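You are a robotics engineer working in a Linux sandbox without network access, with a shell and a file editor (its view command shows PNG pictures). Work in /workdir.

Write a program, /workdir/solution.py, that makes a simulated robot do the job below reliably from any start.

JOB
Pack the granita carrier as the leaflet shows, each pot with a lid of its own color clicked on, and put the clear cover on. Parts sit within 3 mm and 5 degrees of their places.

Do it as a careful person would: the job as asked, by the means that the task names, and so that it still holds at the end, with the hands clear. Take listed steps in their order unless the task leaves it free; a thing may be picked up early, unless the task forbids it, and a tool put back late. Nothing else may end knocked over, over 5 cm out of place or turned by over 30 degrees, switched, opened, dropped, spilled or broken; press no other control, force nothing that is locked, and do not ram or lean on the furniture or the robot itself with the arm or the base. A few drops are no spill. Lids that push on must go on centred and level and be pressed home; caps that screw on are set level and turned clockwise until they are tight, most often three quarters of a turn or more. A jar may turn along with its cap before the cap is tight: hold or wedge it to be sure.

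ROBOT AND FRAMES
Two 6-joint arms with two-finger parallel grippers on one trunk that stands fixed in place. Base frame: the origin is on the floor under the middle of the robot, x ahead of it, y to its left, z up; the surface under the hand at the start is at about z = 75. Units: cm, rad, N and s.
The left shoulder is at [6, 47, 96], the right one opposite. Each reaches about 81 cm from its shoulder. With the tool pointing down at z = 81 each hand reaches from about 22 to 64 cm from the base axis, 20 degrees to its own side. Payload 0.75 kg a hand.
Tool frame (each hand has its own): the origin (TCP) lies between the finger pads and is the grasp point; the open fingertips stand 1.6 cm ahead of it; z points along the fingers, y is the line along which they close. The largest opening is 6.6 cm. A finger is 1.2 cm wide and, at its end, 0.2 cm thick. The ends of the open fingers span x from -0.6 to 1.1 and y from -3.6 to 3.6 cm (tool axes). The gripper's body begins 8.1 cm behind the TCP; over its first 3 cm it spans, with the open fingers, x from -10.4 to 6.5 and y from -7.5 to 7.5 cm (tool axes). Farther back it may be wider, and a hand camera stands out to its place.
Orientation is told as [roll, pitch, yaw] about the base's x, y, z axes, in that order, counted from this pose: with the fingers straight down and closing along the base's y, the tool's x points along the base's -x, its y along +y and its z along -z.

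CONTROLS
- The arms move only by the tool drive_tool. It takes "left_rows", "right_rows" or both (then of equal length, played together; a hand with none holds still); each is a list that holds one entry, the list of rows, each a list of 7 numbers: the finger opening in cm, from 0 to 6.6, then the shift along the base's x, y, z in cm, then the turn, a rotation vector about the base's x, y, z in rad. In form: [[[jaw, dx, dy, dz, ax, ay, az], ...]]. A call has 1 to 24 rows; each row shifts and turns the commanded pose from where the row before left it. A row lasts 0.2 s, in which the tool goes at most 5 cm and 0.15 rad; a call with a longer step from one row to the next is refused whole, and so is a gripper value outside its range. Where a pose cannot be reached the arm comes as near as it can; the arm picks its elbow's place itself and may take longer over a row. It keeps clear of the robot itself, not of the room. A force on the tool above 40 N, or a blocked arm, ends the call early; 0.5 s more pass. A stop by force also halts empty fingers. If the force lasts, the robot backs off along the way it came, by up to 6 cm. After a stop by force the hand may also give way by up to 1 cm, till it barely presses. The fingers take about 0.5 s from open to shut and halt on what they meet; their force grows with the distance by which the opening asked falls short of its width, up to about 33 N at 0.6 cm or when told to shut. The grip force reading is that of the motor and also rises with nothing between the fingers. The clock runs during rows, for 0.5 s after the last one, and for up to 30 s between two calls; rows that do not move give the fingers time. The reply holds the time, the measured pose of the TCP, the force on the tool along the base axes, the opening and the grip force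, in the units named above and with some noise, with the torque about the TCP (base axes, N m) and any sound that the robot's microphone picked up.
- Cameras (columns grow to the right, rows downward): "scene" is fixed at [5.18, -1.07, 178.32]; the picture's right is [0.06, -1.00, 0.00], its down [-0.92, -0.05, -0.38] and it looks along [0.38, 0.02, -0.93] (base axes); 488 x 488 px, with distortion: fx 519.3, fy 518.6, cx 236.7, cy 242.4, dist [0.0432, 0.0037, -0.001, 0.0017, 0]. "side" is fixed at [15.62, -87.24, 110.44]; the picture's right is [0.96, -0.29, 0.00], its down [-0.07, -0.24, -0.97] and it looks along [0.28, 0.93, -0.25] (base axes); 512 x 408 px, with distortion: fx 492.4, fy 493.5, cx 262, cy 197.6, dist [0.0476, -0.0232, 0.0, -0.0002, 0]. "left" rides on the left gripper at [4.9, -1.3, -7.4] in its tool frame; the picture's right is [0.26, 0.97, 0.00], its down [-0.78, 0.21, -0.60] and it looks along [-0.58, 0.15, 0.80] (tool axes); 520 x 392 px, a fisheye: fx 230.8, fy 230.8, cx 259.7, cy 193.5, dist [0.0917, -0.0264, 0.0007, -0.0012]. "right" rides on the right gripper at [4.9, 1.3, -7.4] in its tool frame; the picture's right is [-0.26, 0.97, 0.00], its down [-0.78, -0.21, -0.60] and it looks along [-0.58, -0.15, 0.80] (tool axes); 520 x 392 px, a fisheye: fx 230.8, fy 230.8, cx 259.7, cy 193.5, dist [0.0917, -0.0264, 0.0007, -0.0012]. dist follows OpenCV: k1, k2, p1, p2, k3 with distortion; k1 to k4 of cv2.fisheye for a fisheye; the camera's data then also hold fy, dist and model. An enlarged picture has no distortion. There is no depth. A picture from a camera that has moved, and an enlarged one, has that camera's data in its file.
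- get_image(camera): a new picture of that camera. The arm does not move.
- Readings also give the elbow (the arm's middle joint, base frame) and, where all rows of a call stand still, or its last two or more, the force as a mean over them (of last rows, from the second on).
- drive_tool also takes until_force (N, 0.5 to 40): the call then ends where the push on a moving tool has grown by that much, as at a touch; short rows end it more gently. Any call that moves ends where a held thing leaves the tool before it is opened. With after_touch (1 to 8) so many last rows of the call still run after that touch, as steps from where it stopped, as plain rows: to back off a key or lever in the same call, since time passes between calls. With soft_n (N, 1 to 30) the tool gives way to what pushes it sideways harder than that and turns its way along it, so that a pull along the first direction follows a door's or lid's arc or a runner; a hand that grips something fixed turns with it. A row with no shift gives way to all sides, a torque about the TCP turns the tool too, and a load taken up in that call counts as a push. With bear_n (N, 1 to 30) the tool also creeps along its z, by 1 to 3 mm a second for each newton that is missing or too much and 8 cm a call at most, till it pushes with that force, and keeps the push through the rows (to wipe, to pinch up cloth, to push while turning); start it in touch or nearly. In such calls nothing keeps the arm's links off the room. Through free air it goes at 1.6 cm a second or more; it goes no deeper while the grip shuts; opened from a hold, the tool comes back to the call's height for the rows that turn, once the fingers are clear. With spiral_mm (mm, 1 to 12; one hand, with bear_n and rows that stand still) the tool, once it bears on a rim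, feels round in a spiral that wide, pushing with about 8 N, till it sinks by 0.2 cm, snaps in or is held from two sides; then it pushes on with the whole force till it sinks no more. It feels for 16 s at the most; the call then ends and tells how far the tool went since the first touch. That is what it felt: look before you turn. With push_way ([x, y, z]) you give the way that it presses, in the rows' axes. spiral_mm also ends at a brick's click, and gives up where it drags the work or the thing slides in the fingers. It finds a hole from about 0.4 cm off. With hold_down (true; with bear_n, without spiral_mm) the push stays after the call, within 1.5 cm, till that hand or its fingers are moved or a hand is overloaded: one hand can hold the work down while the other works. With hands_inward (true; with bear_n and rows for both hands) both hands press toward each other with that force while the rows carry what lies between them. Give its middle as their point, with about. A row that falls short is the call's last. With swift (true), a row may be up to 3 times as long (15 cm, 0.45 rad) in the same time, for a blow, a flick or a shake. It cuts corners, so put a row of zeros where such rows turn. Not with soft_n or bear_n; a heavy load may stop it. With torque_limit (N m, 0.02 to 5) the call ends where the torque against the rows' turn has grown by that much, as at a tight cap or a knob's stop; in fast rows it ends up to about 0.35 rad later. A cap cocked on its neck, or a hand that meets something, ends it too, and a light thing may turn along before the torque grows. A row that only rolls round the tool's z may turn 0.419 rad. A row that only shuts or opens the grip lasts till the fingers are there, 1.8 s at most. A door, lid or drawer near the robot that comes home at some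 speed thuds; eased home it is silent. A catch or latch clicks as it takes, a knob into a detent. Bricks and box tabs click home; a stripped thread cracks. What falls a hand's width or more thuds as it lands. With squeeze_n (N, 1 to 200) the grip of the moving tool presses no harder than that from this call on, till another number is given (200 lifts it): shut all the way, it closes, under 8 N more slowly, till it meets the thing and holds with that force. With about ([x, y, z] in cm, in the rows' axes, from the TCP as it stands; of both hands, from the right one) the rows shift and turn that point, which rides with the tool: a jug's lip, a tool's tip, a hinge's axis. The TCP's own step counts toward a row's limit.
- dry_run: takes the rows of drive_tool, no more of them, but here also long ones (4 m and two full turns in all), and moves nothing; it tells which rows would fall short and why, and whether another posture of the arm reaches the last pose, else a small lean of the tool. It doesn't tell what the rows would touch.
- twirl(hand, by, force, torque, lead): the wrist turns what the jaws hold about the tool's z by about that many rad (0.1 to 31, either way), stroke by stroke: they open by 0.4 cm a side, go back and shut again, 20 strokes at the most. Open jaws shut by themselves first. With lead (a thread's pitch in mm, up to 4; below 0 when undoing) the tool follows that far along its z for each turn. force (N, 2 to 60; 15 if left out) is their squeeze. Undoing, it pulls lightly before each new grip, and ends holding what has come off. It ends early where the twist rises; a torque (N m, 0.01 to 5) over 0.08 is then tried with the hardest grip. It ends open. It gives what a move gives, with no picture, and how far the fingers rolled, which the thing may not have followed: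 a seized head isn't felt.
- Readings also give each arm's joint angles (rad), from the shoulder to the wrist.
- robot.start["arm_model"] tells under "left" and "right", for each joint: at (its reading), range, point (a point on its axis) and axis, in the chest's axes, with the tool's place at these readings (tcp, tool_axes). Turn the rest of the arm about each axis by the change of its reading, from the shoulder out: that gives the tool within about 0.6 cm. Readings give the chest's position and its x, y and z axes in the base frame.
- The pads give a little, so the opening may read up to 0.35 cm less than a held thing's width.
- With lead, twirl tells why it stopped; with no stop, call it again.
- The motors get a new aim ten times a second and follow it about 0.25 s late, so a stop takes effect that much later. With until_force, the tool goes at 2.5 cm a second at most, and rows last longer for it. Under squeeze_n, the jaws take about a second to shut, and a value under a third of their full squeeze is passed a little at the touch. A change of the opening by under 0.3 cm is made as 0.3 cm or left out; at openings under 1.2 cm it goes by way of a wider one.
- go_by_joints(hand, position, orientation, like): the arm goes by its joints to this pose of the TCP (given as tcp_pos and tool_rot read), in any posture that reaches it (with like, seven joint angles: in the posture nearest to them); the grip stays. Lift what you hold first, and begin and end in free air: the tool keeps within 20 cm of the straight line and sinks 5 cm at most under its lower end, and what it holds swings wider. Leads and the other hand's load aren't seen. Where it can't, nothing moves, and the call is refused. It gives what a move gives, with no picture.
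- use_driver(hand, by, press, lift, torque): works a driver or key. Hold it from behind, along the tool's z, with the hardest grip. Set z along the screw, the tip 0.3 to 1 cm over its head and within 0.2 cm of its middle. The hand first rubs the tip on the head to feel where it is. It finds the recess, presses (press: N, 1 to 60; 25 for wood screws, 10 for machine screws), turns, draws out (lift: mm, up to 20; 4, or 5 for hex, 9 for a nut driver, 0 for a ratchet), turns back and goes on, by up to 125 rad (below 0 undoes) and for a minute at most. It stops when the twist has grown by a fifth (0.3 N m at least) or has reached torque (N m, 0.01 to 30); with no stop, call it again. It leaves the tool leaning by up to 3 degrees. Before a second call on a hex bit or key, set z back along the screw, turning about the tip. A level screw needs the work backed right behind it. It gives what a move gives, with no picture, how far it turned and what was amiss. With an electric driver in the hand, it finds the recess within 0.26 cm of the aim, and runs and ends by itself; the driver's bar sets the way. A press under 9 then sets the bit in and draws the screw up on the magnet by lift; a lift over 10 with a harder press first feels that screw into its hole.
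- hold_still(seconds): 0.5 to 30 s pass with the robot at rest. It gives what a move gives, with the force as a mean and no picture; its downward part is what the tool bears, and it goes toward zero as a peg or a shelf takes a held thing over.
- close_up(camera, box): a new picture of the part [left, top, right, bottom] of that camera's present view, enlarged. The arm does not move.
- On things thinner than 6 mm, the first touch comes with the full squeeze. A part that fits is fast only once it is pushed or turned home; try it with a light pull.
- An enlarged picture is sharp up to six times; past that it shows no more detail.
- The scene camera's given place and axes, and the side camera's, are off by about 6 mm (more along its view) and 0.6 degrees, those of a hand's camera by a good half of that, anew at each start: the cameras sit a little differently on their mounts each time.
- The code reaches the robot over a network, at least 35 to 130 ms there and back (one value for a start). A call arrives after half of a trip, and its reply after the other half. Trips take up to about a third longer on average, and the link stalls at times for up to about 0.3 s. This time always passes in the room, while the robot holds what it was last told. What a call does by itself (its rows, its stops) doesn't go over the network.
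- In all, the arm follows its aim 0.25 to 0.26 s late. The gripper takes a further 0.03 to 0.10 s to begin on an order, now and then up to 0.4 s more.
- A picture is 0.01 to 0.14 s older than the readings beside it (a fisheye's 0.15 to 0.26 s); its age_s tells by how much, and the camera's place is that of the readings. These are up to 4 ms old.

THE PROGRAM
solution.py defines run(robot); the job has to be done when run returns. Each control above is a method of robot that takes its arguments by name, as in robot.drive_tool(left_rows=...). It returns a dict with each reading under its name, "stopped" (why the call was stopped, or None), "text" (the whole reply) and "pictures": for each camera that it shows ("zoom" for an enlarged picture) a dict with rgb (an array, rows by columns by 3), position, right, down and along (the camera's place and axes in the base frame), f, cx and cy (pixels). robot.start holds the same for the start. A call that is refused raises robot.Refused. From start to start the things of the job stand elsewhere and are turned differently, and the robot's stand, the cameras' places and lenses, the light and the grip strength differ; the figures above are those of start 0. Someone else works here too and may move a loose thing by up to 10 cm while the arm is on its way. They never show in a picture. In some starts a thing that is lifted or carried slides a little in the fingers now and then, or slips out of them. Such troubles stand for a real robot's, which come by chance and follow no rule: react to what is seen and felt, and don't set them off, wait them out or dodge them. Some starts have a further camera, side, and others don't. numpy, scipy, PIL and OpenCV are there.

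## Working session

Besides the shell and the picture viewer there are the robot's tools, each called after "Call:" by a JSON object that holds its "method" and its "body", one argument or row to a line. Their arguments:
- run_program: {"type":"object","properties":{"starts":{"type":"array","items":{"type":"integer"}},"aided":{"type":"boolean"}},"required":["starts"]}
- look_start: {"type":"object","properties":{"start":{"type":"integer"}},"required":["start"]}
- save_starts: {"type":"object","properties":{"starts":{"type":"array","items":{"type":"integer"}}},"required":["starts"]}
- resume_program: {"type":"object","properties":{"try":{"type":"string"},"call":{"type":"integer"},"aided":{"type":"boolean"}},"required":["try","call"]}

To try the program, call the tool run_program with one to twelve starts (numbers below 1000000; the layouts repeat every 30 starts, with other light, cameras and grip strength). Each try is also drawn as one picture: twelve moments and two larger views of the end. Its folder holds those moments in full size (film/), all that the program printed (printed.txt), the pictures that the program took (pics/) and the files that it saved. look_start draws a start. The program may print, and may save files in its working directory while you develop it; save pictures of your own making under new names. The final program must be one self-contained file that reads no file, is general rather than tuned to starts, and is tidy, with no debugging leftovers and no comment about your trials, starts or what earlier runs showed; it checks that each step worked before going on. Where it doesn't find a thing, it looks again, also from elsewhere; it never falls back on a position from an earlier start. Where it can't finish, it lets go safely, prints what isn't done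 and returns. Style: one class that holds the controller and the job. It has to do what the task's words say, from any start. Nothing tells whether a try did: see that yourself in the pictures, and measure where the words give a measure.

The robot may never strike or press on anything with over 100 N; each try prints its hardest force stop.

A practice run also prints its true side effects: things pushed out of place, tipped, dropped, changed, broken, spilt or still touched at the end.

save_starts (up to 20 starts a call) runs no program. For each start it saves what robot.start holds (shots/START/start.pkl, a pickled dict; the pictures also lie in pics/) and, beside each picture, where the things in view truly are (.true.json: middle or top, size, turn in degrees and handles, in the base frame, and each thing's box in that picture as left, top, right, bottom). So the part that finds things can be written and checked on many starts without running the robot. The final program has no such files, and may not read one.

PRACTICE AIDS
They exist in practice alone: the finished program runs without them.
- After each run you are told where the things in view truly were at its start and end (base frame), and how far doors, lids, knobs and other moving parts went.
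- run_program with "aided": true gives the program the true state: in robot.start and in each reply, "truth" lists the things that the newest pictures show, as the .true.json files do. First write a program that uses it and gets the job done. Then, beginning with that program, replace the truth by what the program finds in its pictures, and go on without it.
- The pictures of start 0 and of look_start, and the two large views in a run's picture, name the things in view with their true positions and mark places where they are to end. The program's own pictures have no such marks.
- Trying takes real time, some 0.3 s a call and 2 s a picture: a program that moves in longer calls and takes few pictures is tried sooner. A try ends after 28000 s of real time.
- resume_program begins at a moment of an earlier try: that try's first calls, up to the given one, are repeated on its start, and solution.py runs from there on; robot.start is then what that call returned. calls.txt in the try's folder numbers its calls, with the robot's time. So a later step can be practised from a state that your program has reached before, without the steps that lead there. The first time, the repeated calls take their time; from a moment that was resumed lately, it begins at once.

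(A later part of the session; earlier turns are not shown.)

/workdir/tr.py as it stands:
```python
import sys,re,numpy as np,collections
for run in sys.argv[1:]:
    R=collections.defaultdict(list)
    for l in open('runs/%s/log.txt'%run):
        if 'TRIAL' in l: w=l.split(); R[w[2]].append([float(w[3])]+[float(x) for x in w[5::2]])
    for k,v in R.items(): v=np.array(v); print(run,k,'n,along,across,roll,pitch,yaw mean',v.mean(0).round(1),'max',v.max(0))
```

Call:
{"method": "resume_program", "body": {
  "try": "028_start2",
  "call": 154
}}

```text
start 2: the program ran to its end; ended at 523 s after 223 calls; force stops 0; side effects: cc short1 is still touched; cc short1 does not stay where it was left; picture: runs/029_start2/film.png
truly, at the start (base frame, cm): carrier base middle [58.5, -5.8, 77.1], turned -85.0 degrees; long divider middle [44.7, -3.6, 77.8], turned -89.0 degrees; short divider middle [39.8, 3.0, 77.8], turned -89.0 degrees; freezer pack middle [30.7, -35.8, 78.1], turned -89.0 degrees; short divider middle [39.9, -10.2, 77.8], turned -89.0 degrees; freezer pack middle [61.3, -25.2, 78.1], turned 3.0 degrees; spoon packet middle [38.1, -33.0, 77.8], turned 101.0 degrees; granita pot middle [55.7, 25.9, 77.7], turned -106.0 degrees; granita pot middle [65.7, 15.5, 77.7], turned -20.0 degrees; granita pot middle [73.1, 38.0, 77.7], turned 8.0 degrees; granita pot middle [56.0, 17.1, 77.7], turned -110.0 degrees; granita pot middle [53.4, 32.9, 77.7], turned -90.0 degrees; granita pot middle [72.1, 28.8, 77.7], turned -106.0 degrees; carrier cover middle [63.0, -36.3, 79.3], turned 0.0 degrees; pot lid middle [44.1, 37.1, 75.8], turned 44.0 degrees; pot lid middle [34.5, 17.2, 75.8], turned -88.0 degrees
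truly, at the end (base frame, cm): carrier base middle [58.1, -5.9, 77.1], turned -86.0 degrees; long divider middle [57.0, -6.0, 77.6], turned -87.0 degrees; short divider middle [57.2, -9.0, 77.6], turned -176.0 degrees; freezer pack middle [30.7, -35.8, 78.1], turned -89.0 degrees; short divider middle [56.5, -2.8, 81.4], turned -177.0 degrees; freezer pack middle [61.3, -25.2, 78.1], turned 3.0 degrees; spoon packet middle [38.1, -33.0, 77.8], turned 101.0 degrees; granita pot middle [55.7, 25.9, 77.7], turned -106.0 degrees; granita pot middle [65.7, 15.5, 77.7], turned -20.0 degrees; granita pot middle [73.1, 38.0, 77.7], turned 8.0 degrees; granita pot middle [56.0, 17.1, 77.7], turned -110.0 degrees; granita pot middle [53.4, 32.9, 77.7], turned -90.0 degrees; granita pot middle [72.1, 28.8, 77.7], turned -106.0 degrees; carrier cover middle [63.0, -36.3, 79.3], turned 0.0 degrees; pot lid middle [44.1, 37.1, 75.8], turned 44.0 degrees; pot lid middle [34.5, 17.2, 75.8], turned -88.0 degrees
```

```bash
cd /workdir && python3 tr.py 029_start2; tail -2 runs/029_start2/log.txt | cut -c1-200
```

```text
029_start2 old n,along,across,roll,pitch,yaw mean [5.2 1.  1.1 0.6 0.6 0.3] max [7.  1.3 1.4 1.2 1.1 0.6]
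029_start2 two n,along,across,roll,pitch,yaw mean [3.7 0.8 1.  0.4 0.4 0.4] max [5.  2.1 1.4 0.9 0.6 0.7]
029_start2 mono n,along,across,roll,pitch,yaw mean [4.8 0.8 1.2 0.4 0.2 0.3] max [7.  1.4 2.  0.5 0.4 0.7]
 223 TRIAL mono 4 along 1.2 across 2.0 roll 0.3 pitch 0.4 yaw 0.7
 223 END t 127
```

```bash
cd /workdir && cp stub.py solution.py && wc -l src/*.py && cat src/e_search.py src/h_looking.py
```

```text
   98 src/a_geometry.py
  122 src/b_shapes.py
  229 src/c_things.py
  175 src/d_vision.py
  116 src/e_search.py
  101 src/f_paths.py
  190 src/g_control.py
  170 src/h_looking.py
  109 src/i_planning.py
  245 src/j_handling.py
  145 src/k_job.py
 1700 total


# ----------------------------------------------------------------------------
# Finding things by their colours
# ----------------------------------------------------------------------------

GRID = 0.4
AREA = np.stack(np.meshgrid(np.arange(16, 96, GRID), np.arange(-62, 56, GRID), indexing="ij"), -1)


def chroma(logs):
    return (logs[..., 0] - logs[..., 2]) / 2 ** 0.5 + 1j * (logs @ [-1, 2, -1]) / 6 ** 0.5


def table_tint(view):
    """The colour that the grey table has in a picture: the commonest bright and nearly neutral one."""
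    spots = AREA[25:130:2, 50:235:2].reshape(-1, 2)
    uv = pixels(view, np.c_[spots, np.full(len(spots), TABLE)])
    colours = view.rgb[tuple(uv[in_picture(view, uv)].round().astype(int).T[::-1])]
    if len(colours) < 50:
        return np.array(PAINT["table"], float)
    colours = colours[colours.sum(1) >= np.percentile(colours.sum(1), 40)]
    tints = chroma(np.log(colours + 12))
    samples = tints[::len(tints) // 60 + 1]
    alike = abs(tints - samples[:, None]) < 0.05
    return np.median(colours[alike[np.argmax(alike.sum(1) * np.maximum(0.45 - abs(samples), 0.01))]], 0)


def hues(view):
    """Per pixel the paint whose hue it has, or 0 where it is white, grey or black."""
    if view.hues is None:
        balanced = cv2.GaussianBlur(view.rgb, (0, 0), 0.7) * PAINT["table"] / view.tint
        tint = chroma(np.log(balanced + 12))
        nearest = abs(np.angle(tint[..., None] / chroma(LOG_PAINT[FIRST_HUE:]))).argmin(2)
        view.hues = np.where(abs(tint) > 0.19, nearest + FIRST_HUE, 0)
    return view.hues


def footprint(corners, yaw):
    """A matched filter: what lies inside the outline counts, and what lies just round it counts against."""
    size = int(norm(corners).max() / GRID) + 5
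    inside = np.zeros((2 * size + 1,) * 2, np.uint8)
    turned_corners = corners @ pose(turn=(0, 0, yaw))[:2, :2].T / GRID + size
    cv2.fillConvexPoly(inside, cv2.convexHull((16 * turned_corners[:, ::-1]).round().astype(np.int32)), 1, shift=4)
    around = cv2.dilate(inside, disc(1.3)) - inside
    return (inside / inside.sum() - 0.7 * around / around.sum()).astype(np.float32)


def disc(radius):
    return cv2.getStructuringElement(cv2.MORPH_ELLIPSE, (2 * int(radius / GRID) + 1,) * 2)


def guesses(view, thing, others, most, rest=np.eye(4)):
    """Poses on the table, likeliest first, at which the picture has the thing's colour in about its outline."""
    printed = thing.name == "leaflet"
    corners = apply(rest, np.vstack([part.vertices for part in thing.shape if PAINTS[part.paint] == thing.paint]))
    middle = (corners.min(0) + corners.max(0)) / 2
    mask = np.isin(hues(view), [PAINTS.index(paint) for paint in (("blue", "teal", *FLAVOURS) if printed else [thing.paint])])
    expected = cast(others, world(view.camera)[:3, 3], sight(view, np.c_[columns, rows].astype(float)))[1]
    mask[rows, columns] = expected != hues(view)[rows, columns]
    levels = middle[2] + np.ptp(corners[:, 2]) * np.array([0] if printed else [-0.2, 0.5])
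    maps = [pixels(view, np.dstack([AREA, np.full(AREA.shape[:2], TABLE + z)])).astype(np.float32) for z in levels]
    seen = np.mean([cv2.remap(mask.astype(np.float32), uv, None, cv2.INTER_LINEAR) for uv in maps], 0)
    if thing.paint == "wood":
        expanse = cv2.blur(seen, (int(15 / GRID),) * 2) > 0.8
        seen[cv2.dilate(expanse.astype(np.uint8), disc(9)) > 0] *= 0.3
    if printed:
        yaws = np.arange(-130, -49, 10) * DEG
    else:
        yaws = np.zeros(1) if thing.period == 0 and tilt_of(rest) < 0.1 else np.arange(0, 180, 7.5) * DEG
    scores = np.array([cv2.filter2D(seen, -1, footprint((corners - middle)[:, :2], yaw)) for yaw in yaws])
    best, found = scores.max(0), []
    while len(found) < most and best.max() > 0.2:
        i, j = np.unravel_index(best.argmax(), best.shape)
        for half_turn in (0, np.pi) if thing.period > np.pi and not printed else (0,):
            found.append(planar(*AREA[i, j], TABLE, yaws[scores[:, i, j].argmax()] + half_turn)
                         @ pose((-middle[0], -middle[1], 0)) @ rest)
        best[norm(AREA - AREA[i, j]) < 0.5 * np.ptp(corners[:, :2], axis=0).max()] = 0
    return found


def judge(view, thing, things):
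    """How well the picture's colours bear a thing out.

    match: the share of its visible colour that is right; spill: the share of its surround that has its colour
    for no other reason; visible and shown: the share of it, and the pixels of it, that are in view.
    """
    eye, (low, high) = world(view.camera)[:3, 3], bounds([part for part in thing.shape if part.paint >= FIRST_HUE])
    uv = pixels(view, apply(world(thing), list(itertools.product(*zip(low - 0.8, high + 0.8)))))
    first, last = np.maximum(uv.min(0), -view.size / 2), np.minimum(uv.max(0), 1.5 * view.size)
    step = max(np.sqrt(np.prod(np.maximum(last - first, 1)) / 3000), 0.7)
    grid = np.stack(np.meshgrid(*[np.arange(a, max(b, a + 1), step) for a, b in zip(first, last)]), -1)
    uv = grid.reshape(-1, 2)
    rays = sight(view, uv)
    depth, own, _ = cast([thing], eye, rays)
    behind, without, _ = cast([other for other in things if other is not thing], eye, rays)
    inside = in_picture(view, uv)
    seen = hues(view)[tuple(np.where(inside[:, None], uv, 0).round().astype(int).T[::-1])]
    coloured = own >= FIRST_HUE
    near = cv2.dilate(coloured.reshape(grid.shape[:2]).astype(np.uint8), np.ones((7, 7), np.uint8)).ravel() > 0
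    shown = coloured & inside & (depth < behind)
    around = near & ~coloured & inside & (without != PAINTS.index(thing.paint))
    return Record(match=(seen == own)[shown].sum() / max(shown.sum(), 1),
                  spill=(seen == PAINTS.index(thing.paint))[around].sum() / max(around.sum(), 1),
                  visible=shown.sum() / max(coloured.sum(), 1), shown=shown.sum() * step ** 2)


def read_layout(view, leaflet):
    """The colours that the leaflet's picture from above shows in the carrier's cells."""
    layout = []
    for x, y in CELLS:
        spots = [on_leaflet(x + dx, y + dy) for dx, dy in itertools.product((-1.2, 0, 1.2), repeat=2)]
        uv = np.clip(pixels(view, apply(world(leaflet), spots)), 0, view.size - 1).round().astype(int)
        layout.append(PAINTS[np.bincount(hues(view)[uv[:, 1], uv[:, 0]]).argmax()])
    return layout

    # ------------------------------------------------------------------------
    # Looking
    # ------------------------------------------------------------------------

    def picture(self, camera):
        view = make_view(self.robot.get_image(camera=camera.name)["pictures"][camera.name], camera)
        view.tint = camera.tint = table_tint(view) if camera.tint is None else camera.tint
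        return view

    def zoom(self, camera, points, margin=1.25):
        """An enlarged picture of the part of a camera's view that holds some points."""
        lens = camera.lens
        uv = np.clip(pixels(lens, points), 0, lens.size)
        half = np.clip(margin * np.ptp(uv, axis=0).max() / 2, lens.size[0] / 12, lens.size.min() / 2)
        middle = np.clip((uv.min(0) + uv.max(0)) / 2, half, lens.size - half)
        box = [int(round(edge)) for edge in np.r_[middle - half, middle + half]]
        view = make_view(self.robot.close_up(camera=camera.name, box=box)["pictures"]["zoom"], camera)
        view.tint = camera.tint
        return view

    def in_sight(self, *more):
        """All that can hide something from a camera."""
        parts = [part for arm in self.arms for part in (arm.tool, *arm.tips, *arm.roots, *arm.limbs)]
        return self.things + parts + [thing for thing in more if not among(thing, self.things)]

    def place_on_table(self, view, thing, T, reaches):
        """Fits a thing that stands on the table at about a pose to a view, and rates the outcome from 0 to 1."""
        thing.T, things = T, self.in_sight()
        result = fit([view], [thing], things, [(thing, spread([1.5, 1.5, 0], [0, 0, 10 * (thing.period > 0)]))], reaches)
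        if thing.name == "leaflet":
            rating = result.share[0] * (0.2 + 0.8 * (sorted(read_layout(view, thing)) == sorted(2 * FLAVOURS)))
        else:
            colours = judge(view, thing, things)
            rating = colours.match * (1 - colours.spill) * result.share[0] * min(1, colours.visible / 0.5)
        return Record(T=thing.T, rating=rating, corners=mark(thing))

    def seek(self, view, thing):
        """Looks in a view for a lost thing, and makes sure of it in an enlarged picture."""
        options = [self.place_on_table(view, thing, T, (6, 3)) for T in guesses(view, thing, self.in_sight(), 5)]
        options.sort(key=lambda option: -option.rating)
        best = Record(T=NOWHERE, rating=0.3)
        while options and best.rating < 0.55 and options[0].rating > 0.05:
            close = [one for one in options if norm(one.corners.mean(0) - options[0].corners.mean(0)) < 3.5]
            options = [one for one in options if not among(one, close)]
            detail = self.zoom(view.camera, np.vstack([one.corners for one in close]))
            best = max([best] + [self.place_on_table(detail, thing, one.T, (20, 10, 5, 3)) for one in close],
                       key=lambda option: option.rating)
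        thing.T, thing.lost = best.T, best.T is NOWHERE
        self.note("seek", label(thing), best.rating, best.T[:2, 3], yaw_of(best.T) / DEG)

    def missed(self, view):
        """The things on the table that a view shows to be gone from their places."""
        things = self.in_sight()
        colours = [(thing, judge(view, thing, things)) for thing in self.on_table() if thing is not self.leaflet]
        return [thing for thing, seen in colours if seen.shown > 40 and seen.visible > 0.2 and seen.match < 0.45]

    def views_of_table(self):
        """Views in which to look for things: from the scene camera, and then from each hand."""
        for arm in self.arms:
            self.park(arm)
        yield self.picture(self.scene)
        yield self.picture(self.scene)
        for arm, (x, y) in itertools.product(self.arms, ((30, 30), (42, 12))):
            if not arm.held:
                self.travel(arm, pose((x, y * arm.side, TABLE + 22)) @ leaning(-0.5 * arm.side, 15 * DEG))
                yield self.picture(arm.camera)

    def survey(self):
        """Makes sure where everything stands, and looks for what is lost or has been moved."""
        for view in self.views_of_table():
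            for thing in self.missed(view) if view.camera is self.scene else ():
                thing.T, thing.lost = NOWHERE, True
            for thing in self.things:
                if thing.lost:
                    self.seek(view, thing)
            if not any(thing.lost for thing in self.things):
                return
        if self.carrier.lost or self.leaflet.lost:
            raise Failed("the carrier and the leaflet are not both to be found")

    def all_of(self, name, colour=None):
        return [thing for thing in self.things if thing.name == name and colour in (None, thing.colour)]

    def on_table(self):
        return [thing for thing in self.things if not (thing.parent or thing.lost)]

    def find_fingers(self, arm):
        """Finds how the hand's camera sits on its mount, from its pictures of the fingertips."""
        views, tips = [], []
        for opening in (3.0, 6.6):
            self.set_jaw(arm, opening, 4)
            ends = apply(arm.tool.T, [(0, s * 5, z) for s in SIGNS for z in (-2, 2)])
            views.append(self.zoom(arm.camera, ends, 1.1))
            tips.append([frame(part.T, arm.tool, shape=part.shape) for part in arm.tips + arm.roots])
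        for view, parts in zip(views, tips):
            view.only = parts
        fit(views, tips[0][:2] + tips[1][:2], [], [(arm.camera, spread(0.35, 0.4))], (25, 14, 8, 4))

    def sight_carrier(self, arm):
        """Measures where the hand's camera truly is, against the carrier."""
        view, things, believed = self.picture(arm.camera), self.in_sight(), arm.tool.T
        starts = [believed]
        if len(arm.sightings) < 2:
            others = [thing for thing in things if thing is not self.carrier]
            starts += [self.carrier.T @ inverse(T) @ believed for T in guesses(view, self.carrier, others, 1)
                       if abs(wrapped(yaw_of(T) - yaw_of(self.carrier.T))) < 0.5]
        outcomes = []
        for arm.tool.T in starts:
            fit([view], [self.carrier], things, [(arm.tool, spread(1.0, 4))], (30, 20, 12, 5, 3))
            result = fit([view], [self.carrier], things, [(arm.camera, spread(0, 0)), (arm.tool, spread(3, 10))], (3,))
            outcomes.append(Record(q=arm.q, tool=inverse(self.carrier.T) @ arm.tool.T, share=result.share[0],
                                   information=result.information[6:, 6:], mount=arm.camera.T))
        arm.tool.T = believed
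        return max(outcomes, key=lambda outcome: outcome.share)

    def calibrate(self, arm):
        """Finds by how much each joint's reading is off, from views of the carrier in different postures."""
        arm.sightings = []
        for turn, lean, back, height in LOOKOUTS:
            spot = self.carrier.T[:3, 3]
            heading = np.arctan2(*(spot - arm.shoulder)[1::-1]) + arm.side * turn * DEG
            T = pose(spot + (-back * np.cos(heading), -back * np.sin(heading), height)) @ leaning(heading, lean * DEG)
            self.travel(arm, within_reach(arm.shoulder, T))
            sighting = self.sight_carrier(arm)
            if sighting.share > 0.5:
                arm.sightings.append(sighting)
                self.solve_offsets()

    def solve_offsets(self):
        """The joints' offsets, the cameras' mounts and the carrier's place that best explain all sightings."""
        scale = np.r_[1.5, 1.5, 1.5 * DEG, np.tile(np.r_[np.full(6, 1.5 * DEG), spread(0.04, 0.15)], 2)]
        origin = self.carrier.T

        def misfits(x):
            values = x * scale
            carrier = nudged(origin, np.r_[values[:2], 0, 0, 0, values[2]])
            rows = [x]
            for arm, own in zip(self.arms, values[3:].reshape(2, 12)):
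                for seen in arm.sightings:
                    tool = forward(arm.shoulder, seen.q + own[:6]) @ pose(own[6:9], own[9:])
                    doubt = np.linalg.inv(seen.information) + np.diag(spread(0.05, 0.15) ** 2)
                    rows.append(np.linalg.solve(np.linalg.cholesky(doubt), twist(inverse(carrier @ seen.tool) @ tool)))
            return np.concatenate(rows)

        result = least_squares(misfits, np.zeros(len(scale)), loss="soft_l1", f_scale=2.0, max_nfev=25)
        values = result.x * scale
        self.carrier.T = nudged(origin, np.r_[values[:2], 0, 0, 0, values[2]])
        for arm, own in zip(self.arms, values[3:].reshape(2, 12)):
            arm.offsets = own[:6]
            self.place_arm(arm, forward(arm.shoulder, arm.q))
        self.debug = values, result.fun[len(scale):].reshape(-1, 6)

    def tie_scene(self, before):
        """Corrects the scene camera, and all that it found, now that the hands have told where the carrier is."""
        shift = self.carrier.T @ inverse(before)
        self.scene.T = shift @ self.scene.T
        view = self.zoom(self.scene, mark(self.carrier))
        fit([view], [self.carrier], self.in_sight(), [(self.scene, spread(0.7, 0.7))], (8, 4, 3))
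        view = self.picture(self.scene)
        for thing in self.on_table():
            if thing is not self.carrier:
                self.place_on_table(view, thing, shift @ thing.T, (4, 3))

    def observe(self, arm, views, targets, free, reaches):
        """Corrects the hand's pose, and some free frames, by the outlines of targets in fresh views."""
        arm.tool.T = arm.reckoned
        result = fit(views, targets, self.in_sight(), [(arm.tool, spread(0.15, 0.35)), *free], reaches)
        arm.fix = arm.tool.T @ inverse(arm.reckoned)
        return result
```

```bash
cd /workdir && cat src/j_handling.py
```

```text
    # ------------------------------------------------------------------------
    # Taking and placing
    # ------------------------------------------------------------------------

    def hover(self, arm, T, height):
        return within_reach(arm.shoulder, raised(T, height), FULL_REACH - 0.1)

    def descend(self, arm, goal, point, step, steer=0.6, push=0.5):
        """Lowers a point of the tool in steps, straight above where it is in the goal pose, till it is there or rests.

        It rests when it has stayed behind its aim by push (cm). Returns how far above the goal it is.
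        """
        bias, owed = arm.bias, 0.0
        for _ in range(40):
            error = apply(goal, point) - apply(arm.tool.T, point)
            if error[2] > -0.08 or owed > push:
                break
            drop = min(step, 0.2) if owed > 0.2 else np.clip(-error[2], 0.15, step)
            if self.nudge(arm, np.r_[np.clip(steer * error[:2], -0.6 * drop, 0.6 * drop), -drop], point):
                break
            sunk = apply(goal, point)[2] - error[2] - apply(arm.tool.T, point)[2]
            owed = max(0.0, owed + drop - 1.3 * sunk)
            bias = bias if owed > 0.1 else arm.bias
        arm.bias = bias
        return apply(arm.tool.T, point)[2] - apply(goal, point)[2]

    def locate(self, arm, thing):
        """Finds with the hand's camera exactly where a thing stands that the hand is about to take."""
        base, view = chain(thing)[-1], self.picture(arm.camera)
        free = [(base, spread([0.6, 0.6, 0], [0, 0, 4 * (base.period > 0)]))]
        if base is not thing:
            free = free + [(thing, spread([0.3, 0.05, 0], [4, 0, 0.5]))] if thing.period else [(base, spread([0.4, 0.4, 0], 0))]
        result = self.observe(arm, [view], [node for node, _ in free] if thing.period else [thing], free, (24, 12, 6, 3))
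        if result.share[0] < 0.35:
            raise Failed(f"the {label(base)} is not where it was")
        gone = [other for other in self.missed(view)
                if norm(gap(arm.tool.T, other.T)[:2]) < 20 and not among(other, self.doubted)]
        if gone:
            self.doubted += gone
            raise Failed(f"the {label(gone[0])} seems to have been moved")

    def grip(self, leg):
        """Goes to a thing and closes the fingers on it."""
        arm, thing = leg.arm, leg.thing

        def grasp():
            T = world(thing)
            return planar(*apply(T, (0, 0, thing.tips))[:2], T[2, 3], yaw_of(T)) @ leg.turn @ leg.grip

        arm.jaw = leg.opening
        self.travel(arm, self.hover(arm, grasp(), thing.height - thing.tips + 4))
        self.locate(arm, thing)
        self.move(arm, [self.hover(arm, grasp(), thing.height - thing.tips + 0.8)], 1.2)
        self.locate(arm, thing)
        if leg.opening < thing.width + 1.2:
            self.align(arm, raised(grasp(), thing.height - thing.tips + 0.2), PAD)
        if self.descend(arm, grasp(), PAD, 0.7, 0.8) > 0.5:
            raise Failed(f"the fingers met something beside the {label(thing)}")
        self.set_jaw(arm, 0, 6, squeeze_n=thing.squeeze)
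        offset = apply(inverse(arm.tool.T), apply(grasp(), PAD)) - PAD
        self.note("gripped", offset, arm.width)
        if not self.grips(arm, thing):
            raise Failed(f"the fingers did not close on the {label(thing)}")
        thing.T, thing.parent, arm.held = pose(offset * [1, 0, 1]) @ inverse(leg.grip), arm.tool, thing

    @staticmethod
    def grips(arm, thing):
        return -min(0.45, 0.6 * thing.width) < arm.width - thing.width < 0.3

    def watch(self, arm, seat, from_above=True):
        """Measures how the held thing lies in the fingers and where the hand is against the seat."""
        thing, bases = arm.held, chain(seat.parent)[::-1]
        if not self.grips(arm, thing):
            raise Failed(f"the {label(thing)} has slipped out")
        views = [self.picture(arm.camera)]
        if bases and from_above:
            views.append(self.zoom(self.scene, np.r_[mark(bases[0]), mark(thing)]))
        free = [(thing, spread([0.3, 0.08, 0.3], [2, 4, 2 * (thing.period > 0)])),
                *zip(bases, (spread([0.3, 0.3, 0], [0, 0, 1]), spread([0.06, 0.06, 0], 0)))]
        result = self.observe(arm, views, [node for node, _ in free], free, (20, 10, 5, 3))
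        if result.share[:2].min() < 0.35:
            raise Failed(f"the {label(thing)} or its place is not where it should be")

    def align(self, arm, goal, point):
        """Shifts the tool till a point of it is where it is in the goal pose."""
        for _ in range(6):
            error = apply(goal, point) - apply(arm.tool.T, point)
            if norm(error[:2]) < 0.06 and error[2] > -0.2:
                break
            self.nudge(arm, np.r_[0.7 * error[:2], np.clip(0.6 * error[2], -0.4, 0.1)], point)

    @staticmethod
    def goal(leg, height=0.0):
        """The tool pose that holds the thing so far above the end of its leg."""
        return raised(world(leg.end), height) @ leg.end_turn @ inverse(leg.thing.T)

    def error(self, leg):
        """The shift and turn by which the held thing is off the end of its leg."""
        return gap(world(leg.end) @ leg.end_turn, world(leg.thing))

    def line_up(self, leg):
        """Brings the held thing exactly over the mouth of its seat."""
        arm, depth = leg.arm, leg.end.depth
        self.move(arm, [self.goal(leg, depth + 1.2)], 1.0)
        self.watch(arm, leg.end)
        if norm(wrist_of(self.goal(leg, depth)) - arm.shoulder) > FULL_REACH + 0.5:
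            raise Failed(f"the {label(leg.thing)} has turned in the fingers")
        self.move(arm, [self.goal(leg, depth + 0.7)], 1.0)
        self.align(arm, self.goal(leg, depth + 0.2), leg.thing.T[:3, 3])
        self.note("aligned", self.error(leg))

    def slide_in(self, leg):
        """Lowers the held thing into a close seat. True if it is home, or so far in that it can be let go."""
        arm, thing, depth = leg.arm, leg.thing, leg.end.depth
        self.line_up(leg)
        if self.descend(arm, self.goal(leg, max(depth - 1.0, 0)), thing.T[:3, 3], 0.16) < 0.3:
            self.descend(arm, self.goal(leg, -0.15), thing.T[:3, 3], 0.45, push=0.45)
        error = self.error(leg)
        self.note("down", error, arm.force)
        if 0.3 < error[2] < depth - 0.7:
            self.watch(arm, leg.end)
            error = self.error(leg)
            self.note("part way", error)
            return error[2] + np.ptp(thing.points[:, 0]) / 2 * norm(error[3:5]) < depth - 0.6
        return error[2] < 0.3 and norm(error[:2]) < 0.35

    def set_in(self, leg):
        """Lowers a pot to just above the floor of its cell, since a push on the floor would make it stray."""
        arm, foot = leg.arm, leg.thing.T[:3, 3]
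        self.move(arm, [self.goal(leg, leg.end.depth + 0.7)], 1.0)
        self.align(arm, self.goal(leg, leg.end.depth), foot)
        if self.descend(arm, self.goal(leg, 0.3), foot, 0.6, push=0.6) > 0.4:
            return False
        self.align(arm, self.goal(leg, 0.1), foot)
        self.note("down", self.error(leg), arm.force)
        return True

    def click_on(self, leg):
        """Sets the held lid on its pot and presses till it snaps."""
        arm, foot = leg.arm, leg.thing.T[:3, 3]
        self.line_up(leg)
        height = self.descend(arm, self.goal(leg, 0.1), foot, 0.16, push=0.4)
        self.note("down", self.error(leg), arm.force)
        if height > 0.3:
            return False
        self.push(arm, self.goal(leg), foot, 36)
        return self.clicked

    def push(self, arm, goal, point, force):
        """Presses down with a point of the tool, a little past a snap or up to a force, and takes the push off again."""
        self.clicked, bias = False, arm.bias
        for _ in range(12):
            last = self.clicked
            error = apply(goal, point) - apply(arm.tool.T, point)
            stopped = self.nudge(arm, np.r_[np.clip(error[:2], -0.25, 0.25), -0.45], point)
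            if stopped or last or arm.force[2] > force or error[2] > 0.5:
                break
        self.note("press", (apply(arm.tool.T, point) - apply(goal, point)) * 10, arm.force, self.clicked)
        arm.bias = bias
        self.relax(arm)

    def centre(self, arm, pot):
        """Carries a pot, by the lid that is fast on it, to the middle of its cell."""
        foot = arm.held.T[:3, 3]
        cell = min(CELLS, key=lambda cell: norm(pot.T[:2, 3] - cell))
        middle = apply(self.carrier.T, (*cell, FLOOR + LID_SEAT + 0.15))
        goal = pose(middle - apply(arm.tool.T, foot)) @ arm.tool.T
        for _ in range(3):
            rise = apply(goal, foot)[2] - apply(arm.tool.T, foot)[2]
            if rise > 0.03:
                self.nudge(arm, np.array([0, 0, min(rise + 0.1, 0.3)]), foot)
        self.align(arm, goal, foot)
        self.note("centred", (apply(arm.tool.T, foot) - middle) * 10)
        pot.T = planar(*apply(inverse(self.carrier.T) @ arm.tool.T, foot)[:2], FLOOR)

    def put(self, leg):
        """Carries the held thing to the end of its leg and lets go of it there."""
        arm, thing, seat = leg.arm, leg.thing, leg.end
        tops = [world(other)[2, 3] + other.height for other in self.obstacles() if among(chain(seat)[-1], chain(other))]
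        self.travel(arm, self.hover(arm, self.goal(leg), max([seat.depth + 1, *(tops - world(seat)[2, 3])]) + 1))
        self.watch(arm, seat, thing.name == "pot")
        if seat.parent is None:
            self.move(arm, [self.goal(leg, 1.0)], 1.0)
            if placed := self.descend(arm, self.goal(leg, 0.3), thing.T[:3, 3], 0.35, push=0.7) < 0.4:
                self.descend(arm, self.goal(leg, -0.3), thing.T[:3, 3], 0.25, push=0.35)
        else:
            insert = dict(pot=self.set_in, lid=self.click_on).get(thing.name, self.slide_in)
            for _ in range(3):
                if placed := insert(leg):
                    break
                self.move(arm, [raised(arm.tool.T, seat.depth + 1.0 - self.error(leg)[2])], 0.6)
        if not placed:
            raise Failed(f"the {label(thing)} did not go into place")
        if thing.name == "lid" and seat.parent:
            self.centre(arm, seat.parent)
        self.let_go(arm, seat.parent)

    def let_go(self, arm, parent):
        """Opens the fingers and withdraws them, for a slab in the carrier a little aside to where its face shows."""
        thing = arm.held
        thing.T, thing.parent, arm.held = (inverse(world(parent)) if parent else np.eye(4)) @ world(thing), parent, None
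        if parent is None:
            thing.T = planar(*thing.T[:2, 3], TABLE, yaw_of(thing.T))
        elif not thing.period:
            thing.T = planar(0, 0, LID_SEAT) if thing.name == "lid" else planar(*thing.T[:2, 3], FLOOR)
        self.set_jaw(arm, openings(thing)[0], 4)
        above = self.hover(arm, arm.tool.T, thing.height - thing.tips + 2.5)
        aside = within_reach(arm.shoulder, above @ pose((0, -3 * arm.side, 0)), FULL_REACH - 0.1)
        free = thing.period and clearance(aside, hand_points(round(arm.jaw, 1)), self.obstacles())[0] > 1
        self.move(arm, [above, aside] if free and parent is self.carrier else [above], 0.8)

    def inspect(self, arm, thing, seat):
        """Measures how a slab or the cover lies in its seat. Returns how high its highest end stands above its place."""
        nominal = min(seat.T @ turns_of(thing), key=lambda T: norm(gap(T, thing.T)[3:]))
        views, outcomes = [self.picture(arm.camera), self.zoom(self.scene, mark(self.carrier))], []
        self.observe(arm, views, [self.carrier], [(self.carrier, spread([0.3, 0.3, 0], [0, 0, 1]))], (12, 6, 3))
        for thing.T in (nominal, thing.T, raised(nominal, 0.8), raised(nominal, 1.6)):
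            result = fit(views, [thing], self.in_sight(), [(thing, thing.play)], (8, 5, 3))
            outcomes.append((result.found[0] * result.share[0], thing.T))
        thing.T = max(outcomes, key=lambda outcome: outcome[0])[1]
        self.note("RESULT", gap(nominal, thing.T), np.array([(a, 10 * gap(nominal, T)[2]) for a, T in outcomes]).ravel().round(1))
        self.show(views, [thing, self.carrier])
        return (apply(thing.T, thing.points) - apply(nominal, thing.points))[:, 2].max()

    def press_home(self, arm, thing):
        """Presses with the shut fingertips on a slab's top, toward its higher end."""
        tip = finger_tip(1)[0].vertices * [1, 0, 1]
        tip = tip[apply(arm.tool.T, tip)[:, 2].argmin()]
        top = apply(world(thing), (np.clip(100 * thing.T[2, 0], -3, 3), 0, thing.height))
        goal = pose(top - apply(arm.tool.T, tip)) @ arm.tool.T
        self.set_jaw(arm, 0, 4, squeeze_n=5)
        self.move(arm, [raised(goal, 1.0)], 0.8)
        self.align(arm, raised(goal, 0.3), tip)
        self.descend(arm, raised(goal, FLOOR - thing.T[2, 3] - 0.3), tip, 0.3, push=0.9)
        self.note("pressed", (apply(arm.tool.T, tip) - top) * 10, arm.force)
        above = self.hover(arm, goal, 2.5)
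        self.move(arm, [above], 0.8)
        self.set_jaw(arm, 3, 3, squeeze_n=200)

    def note(self, *args):
        pass

    def show(self, *args):
        pass
```

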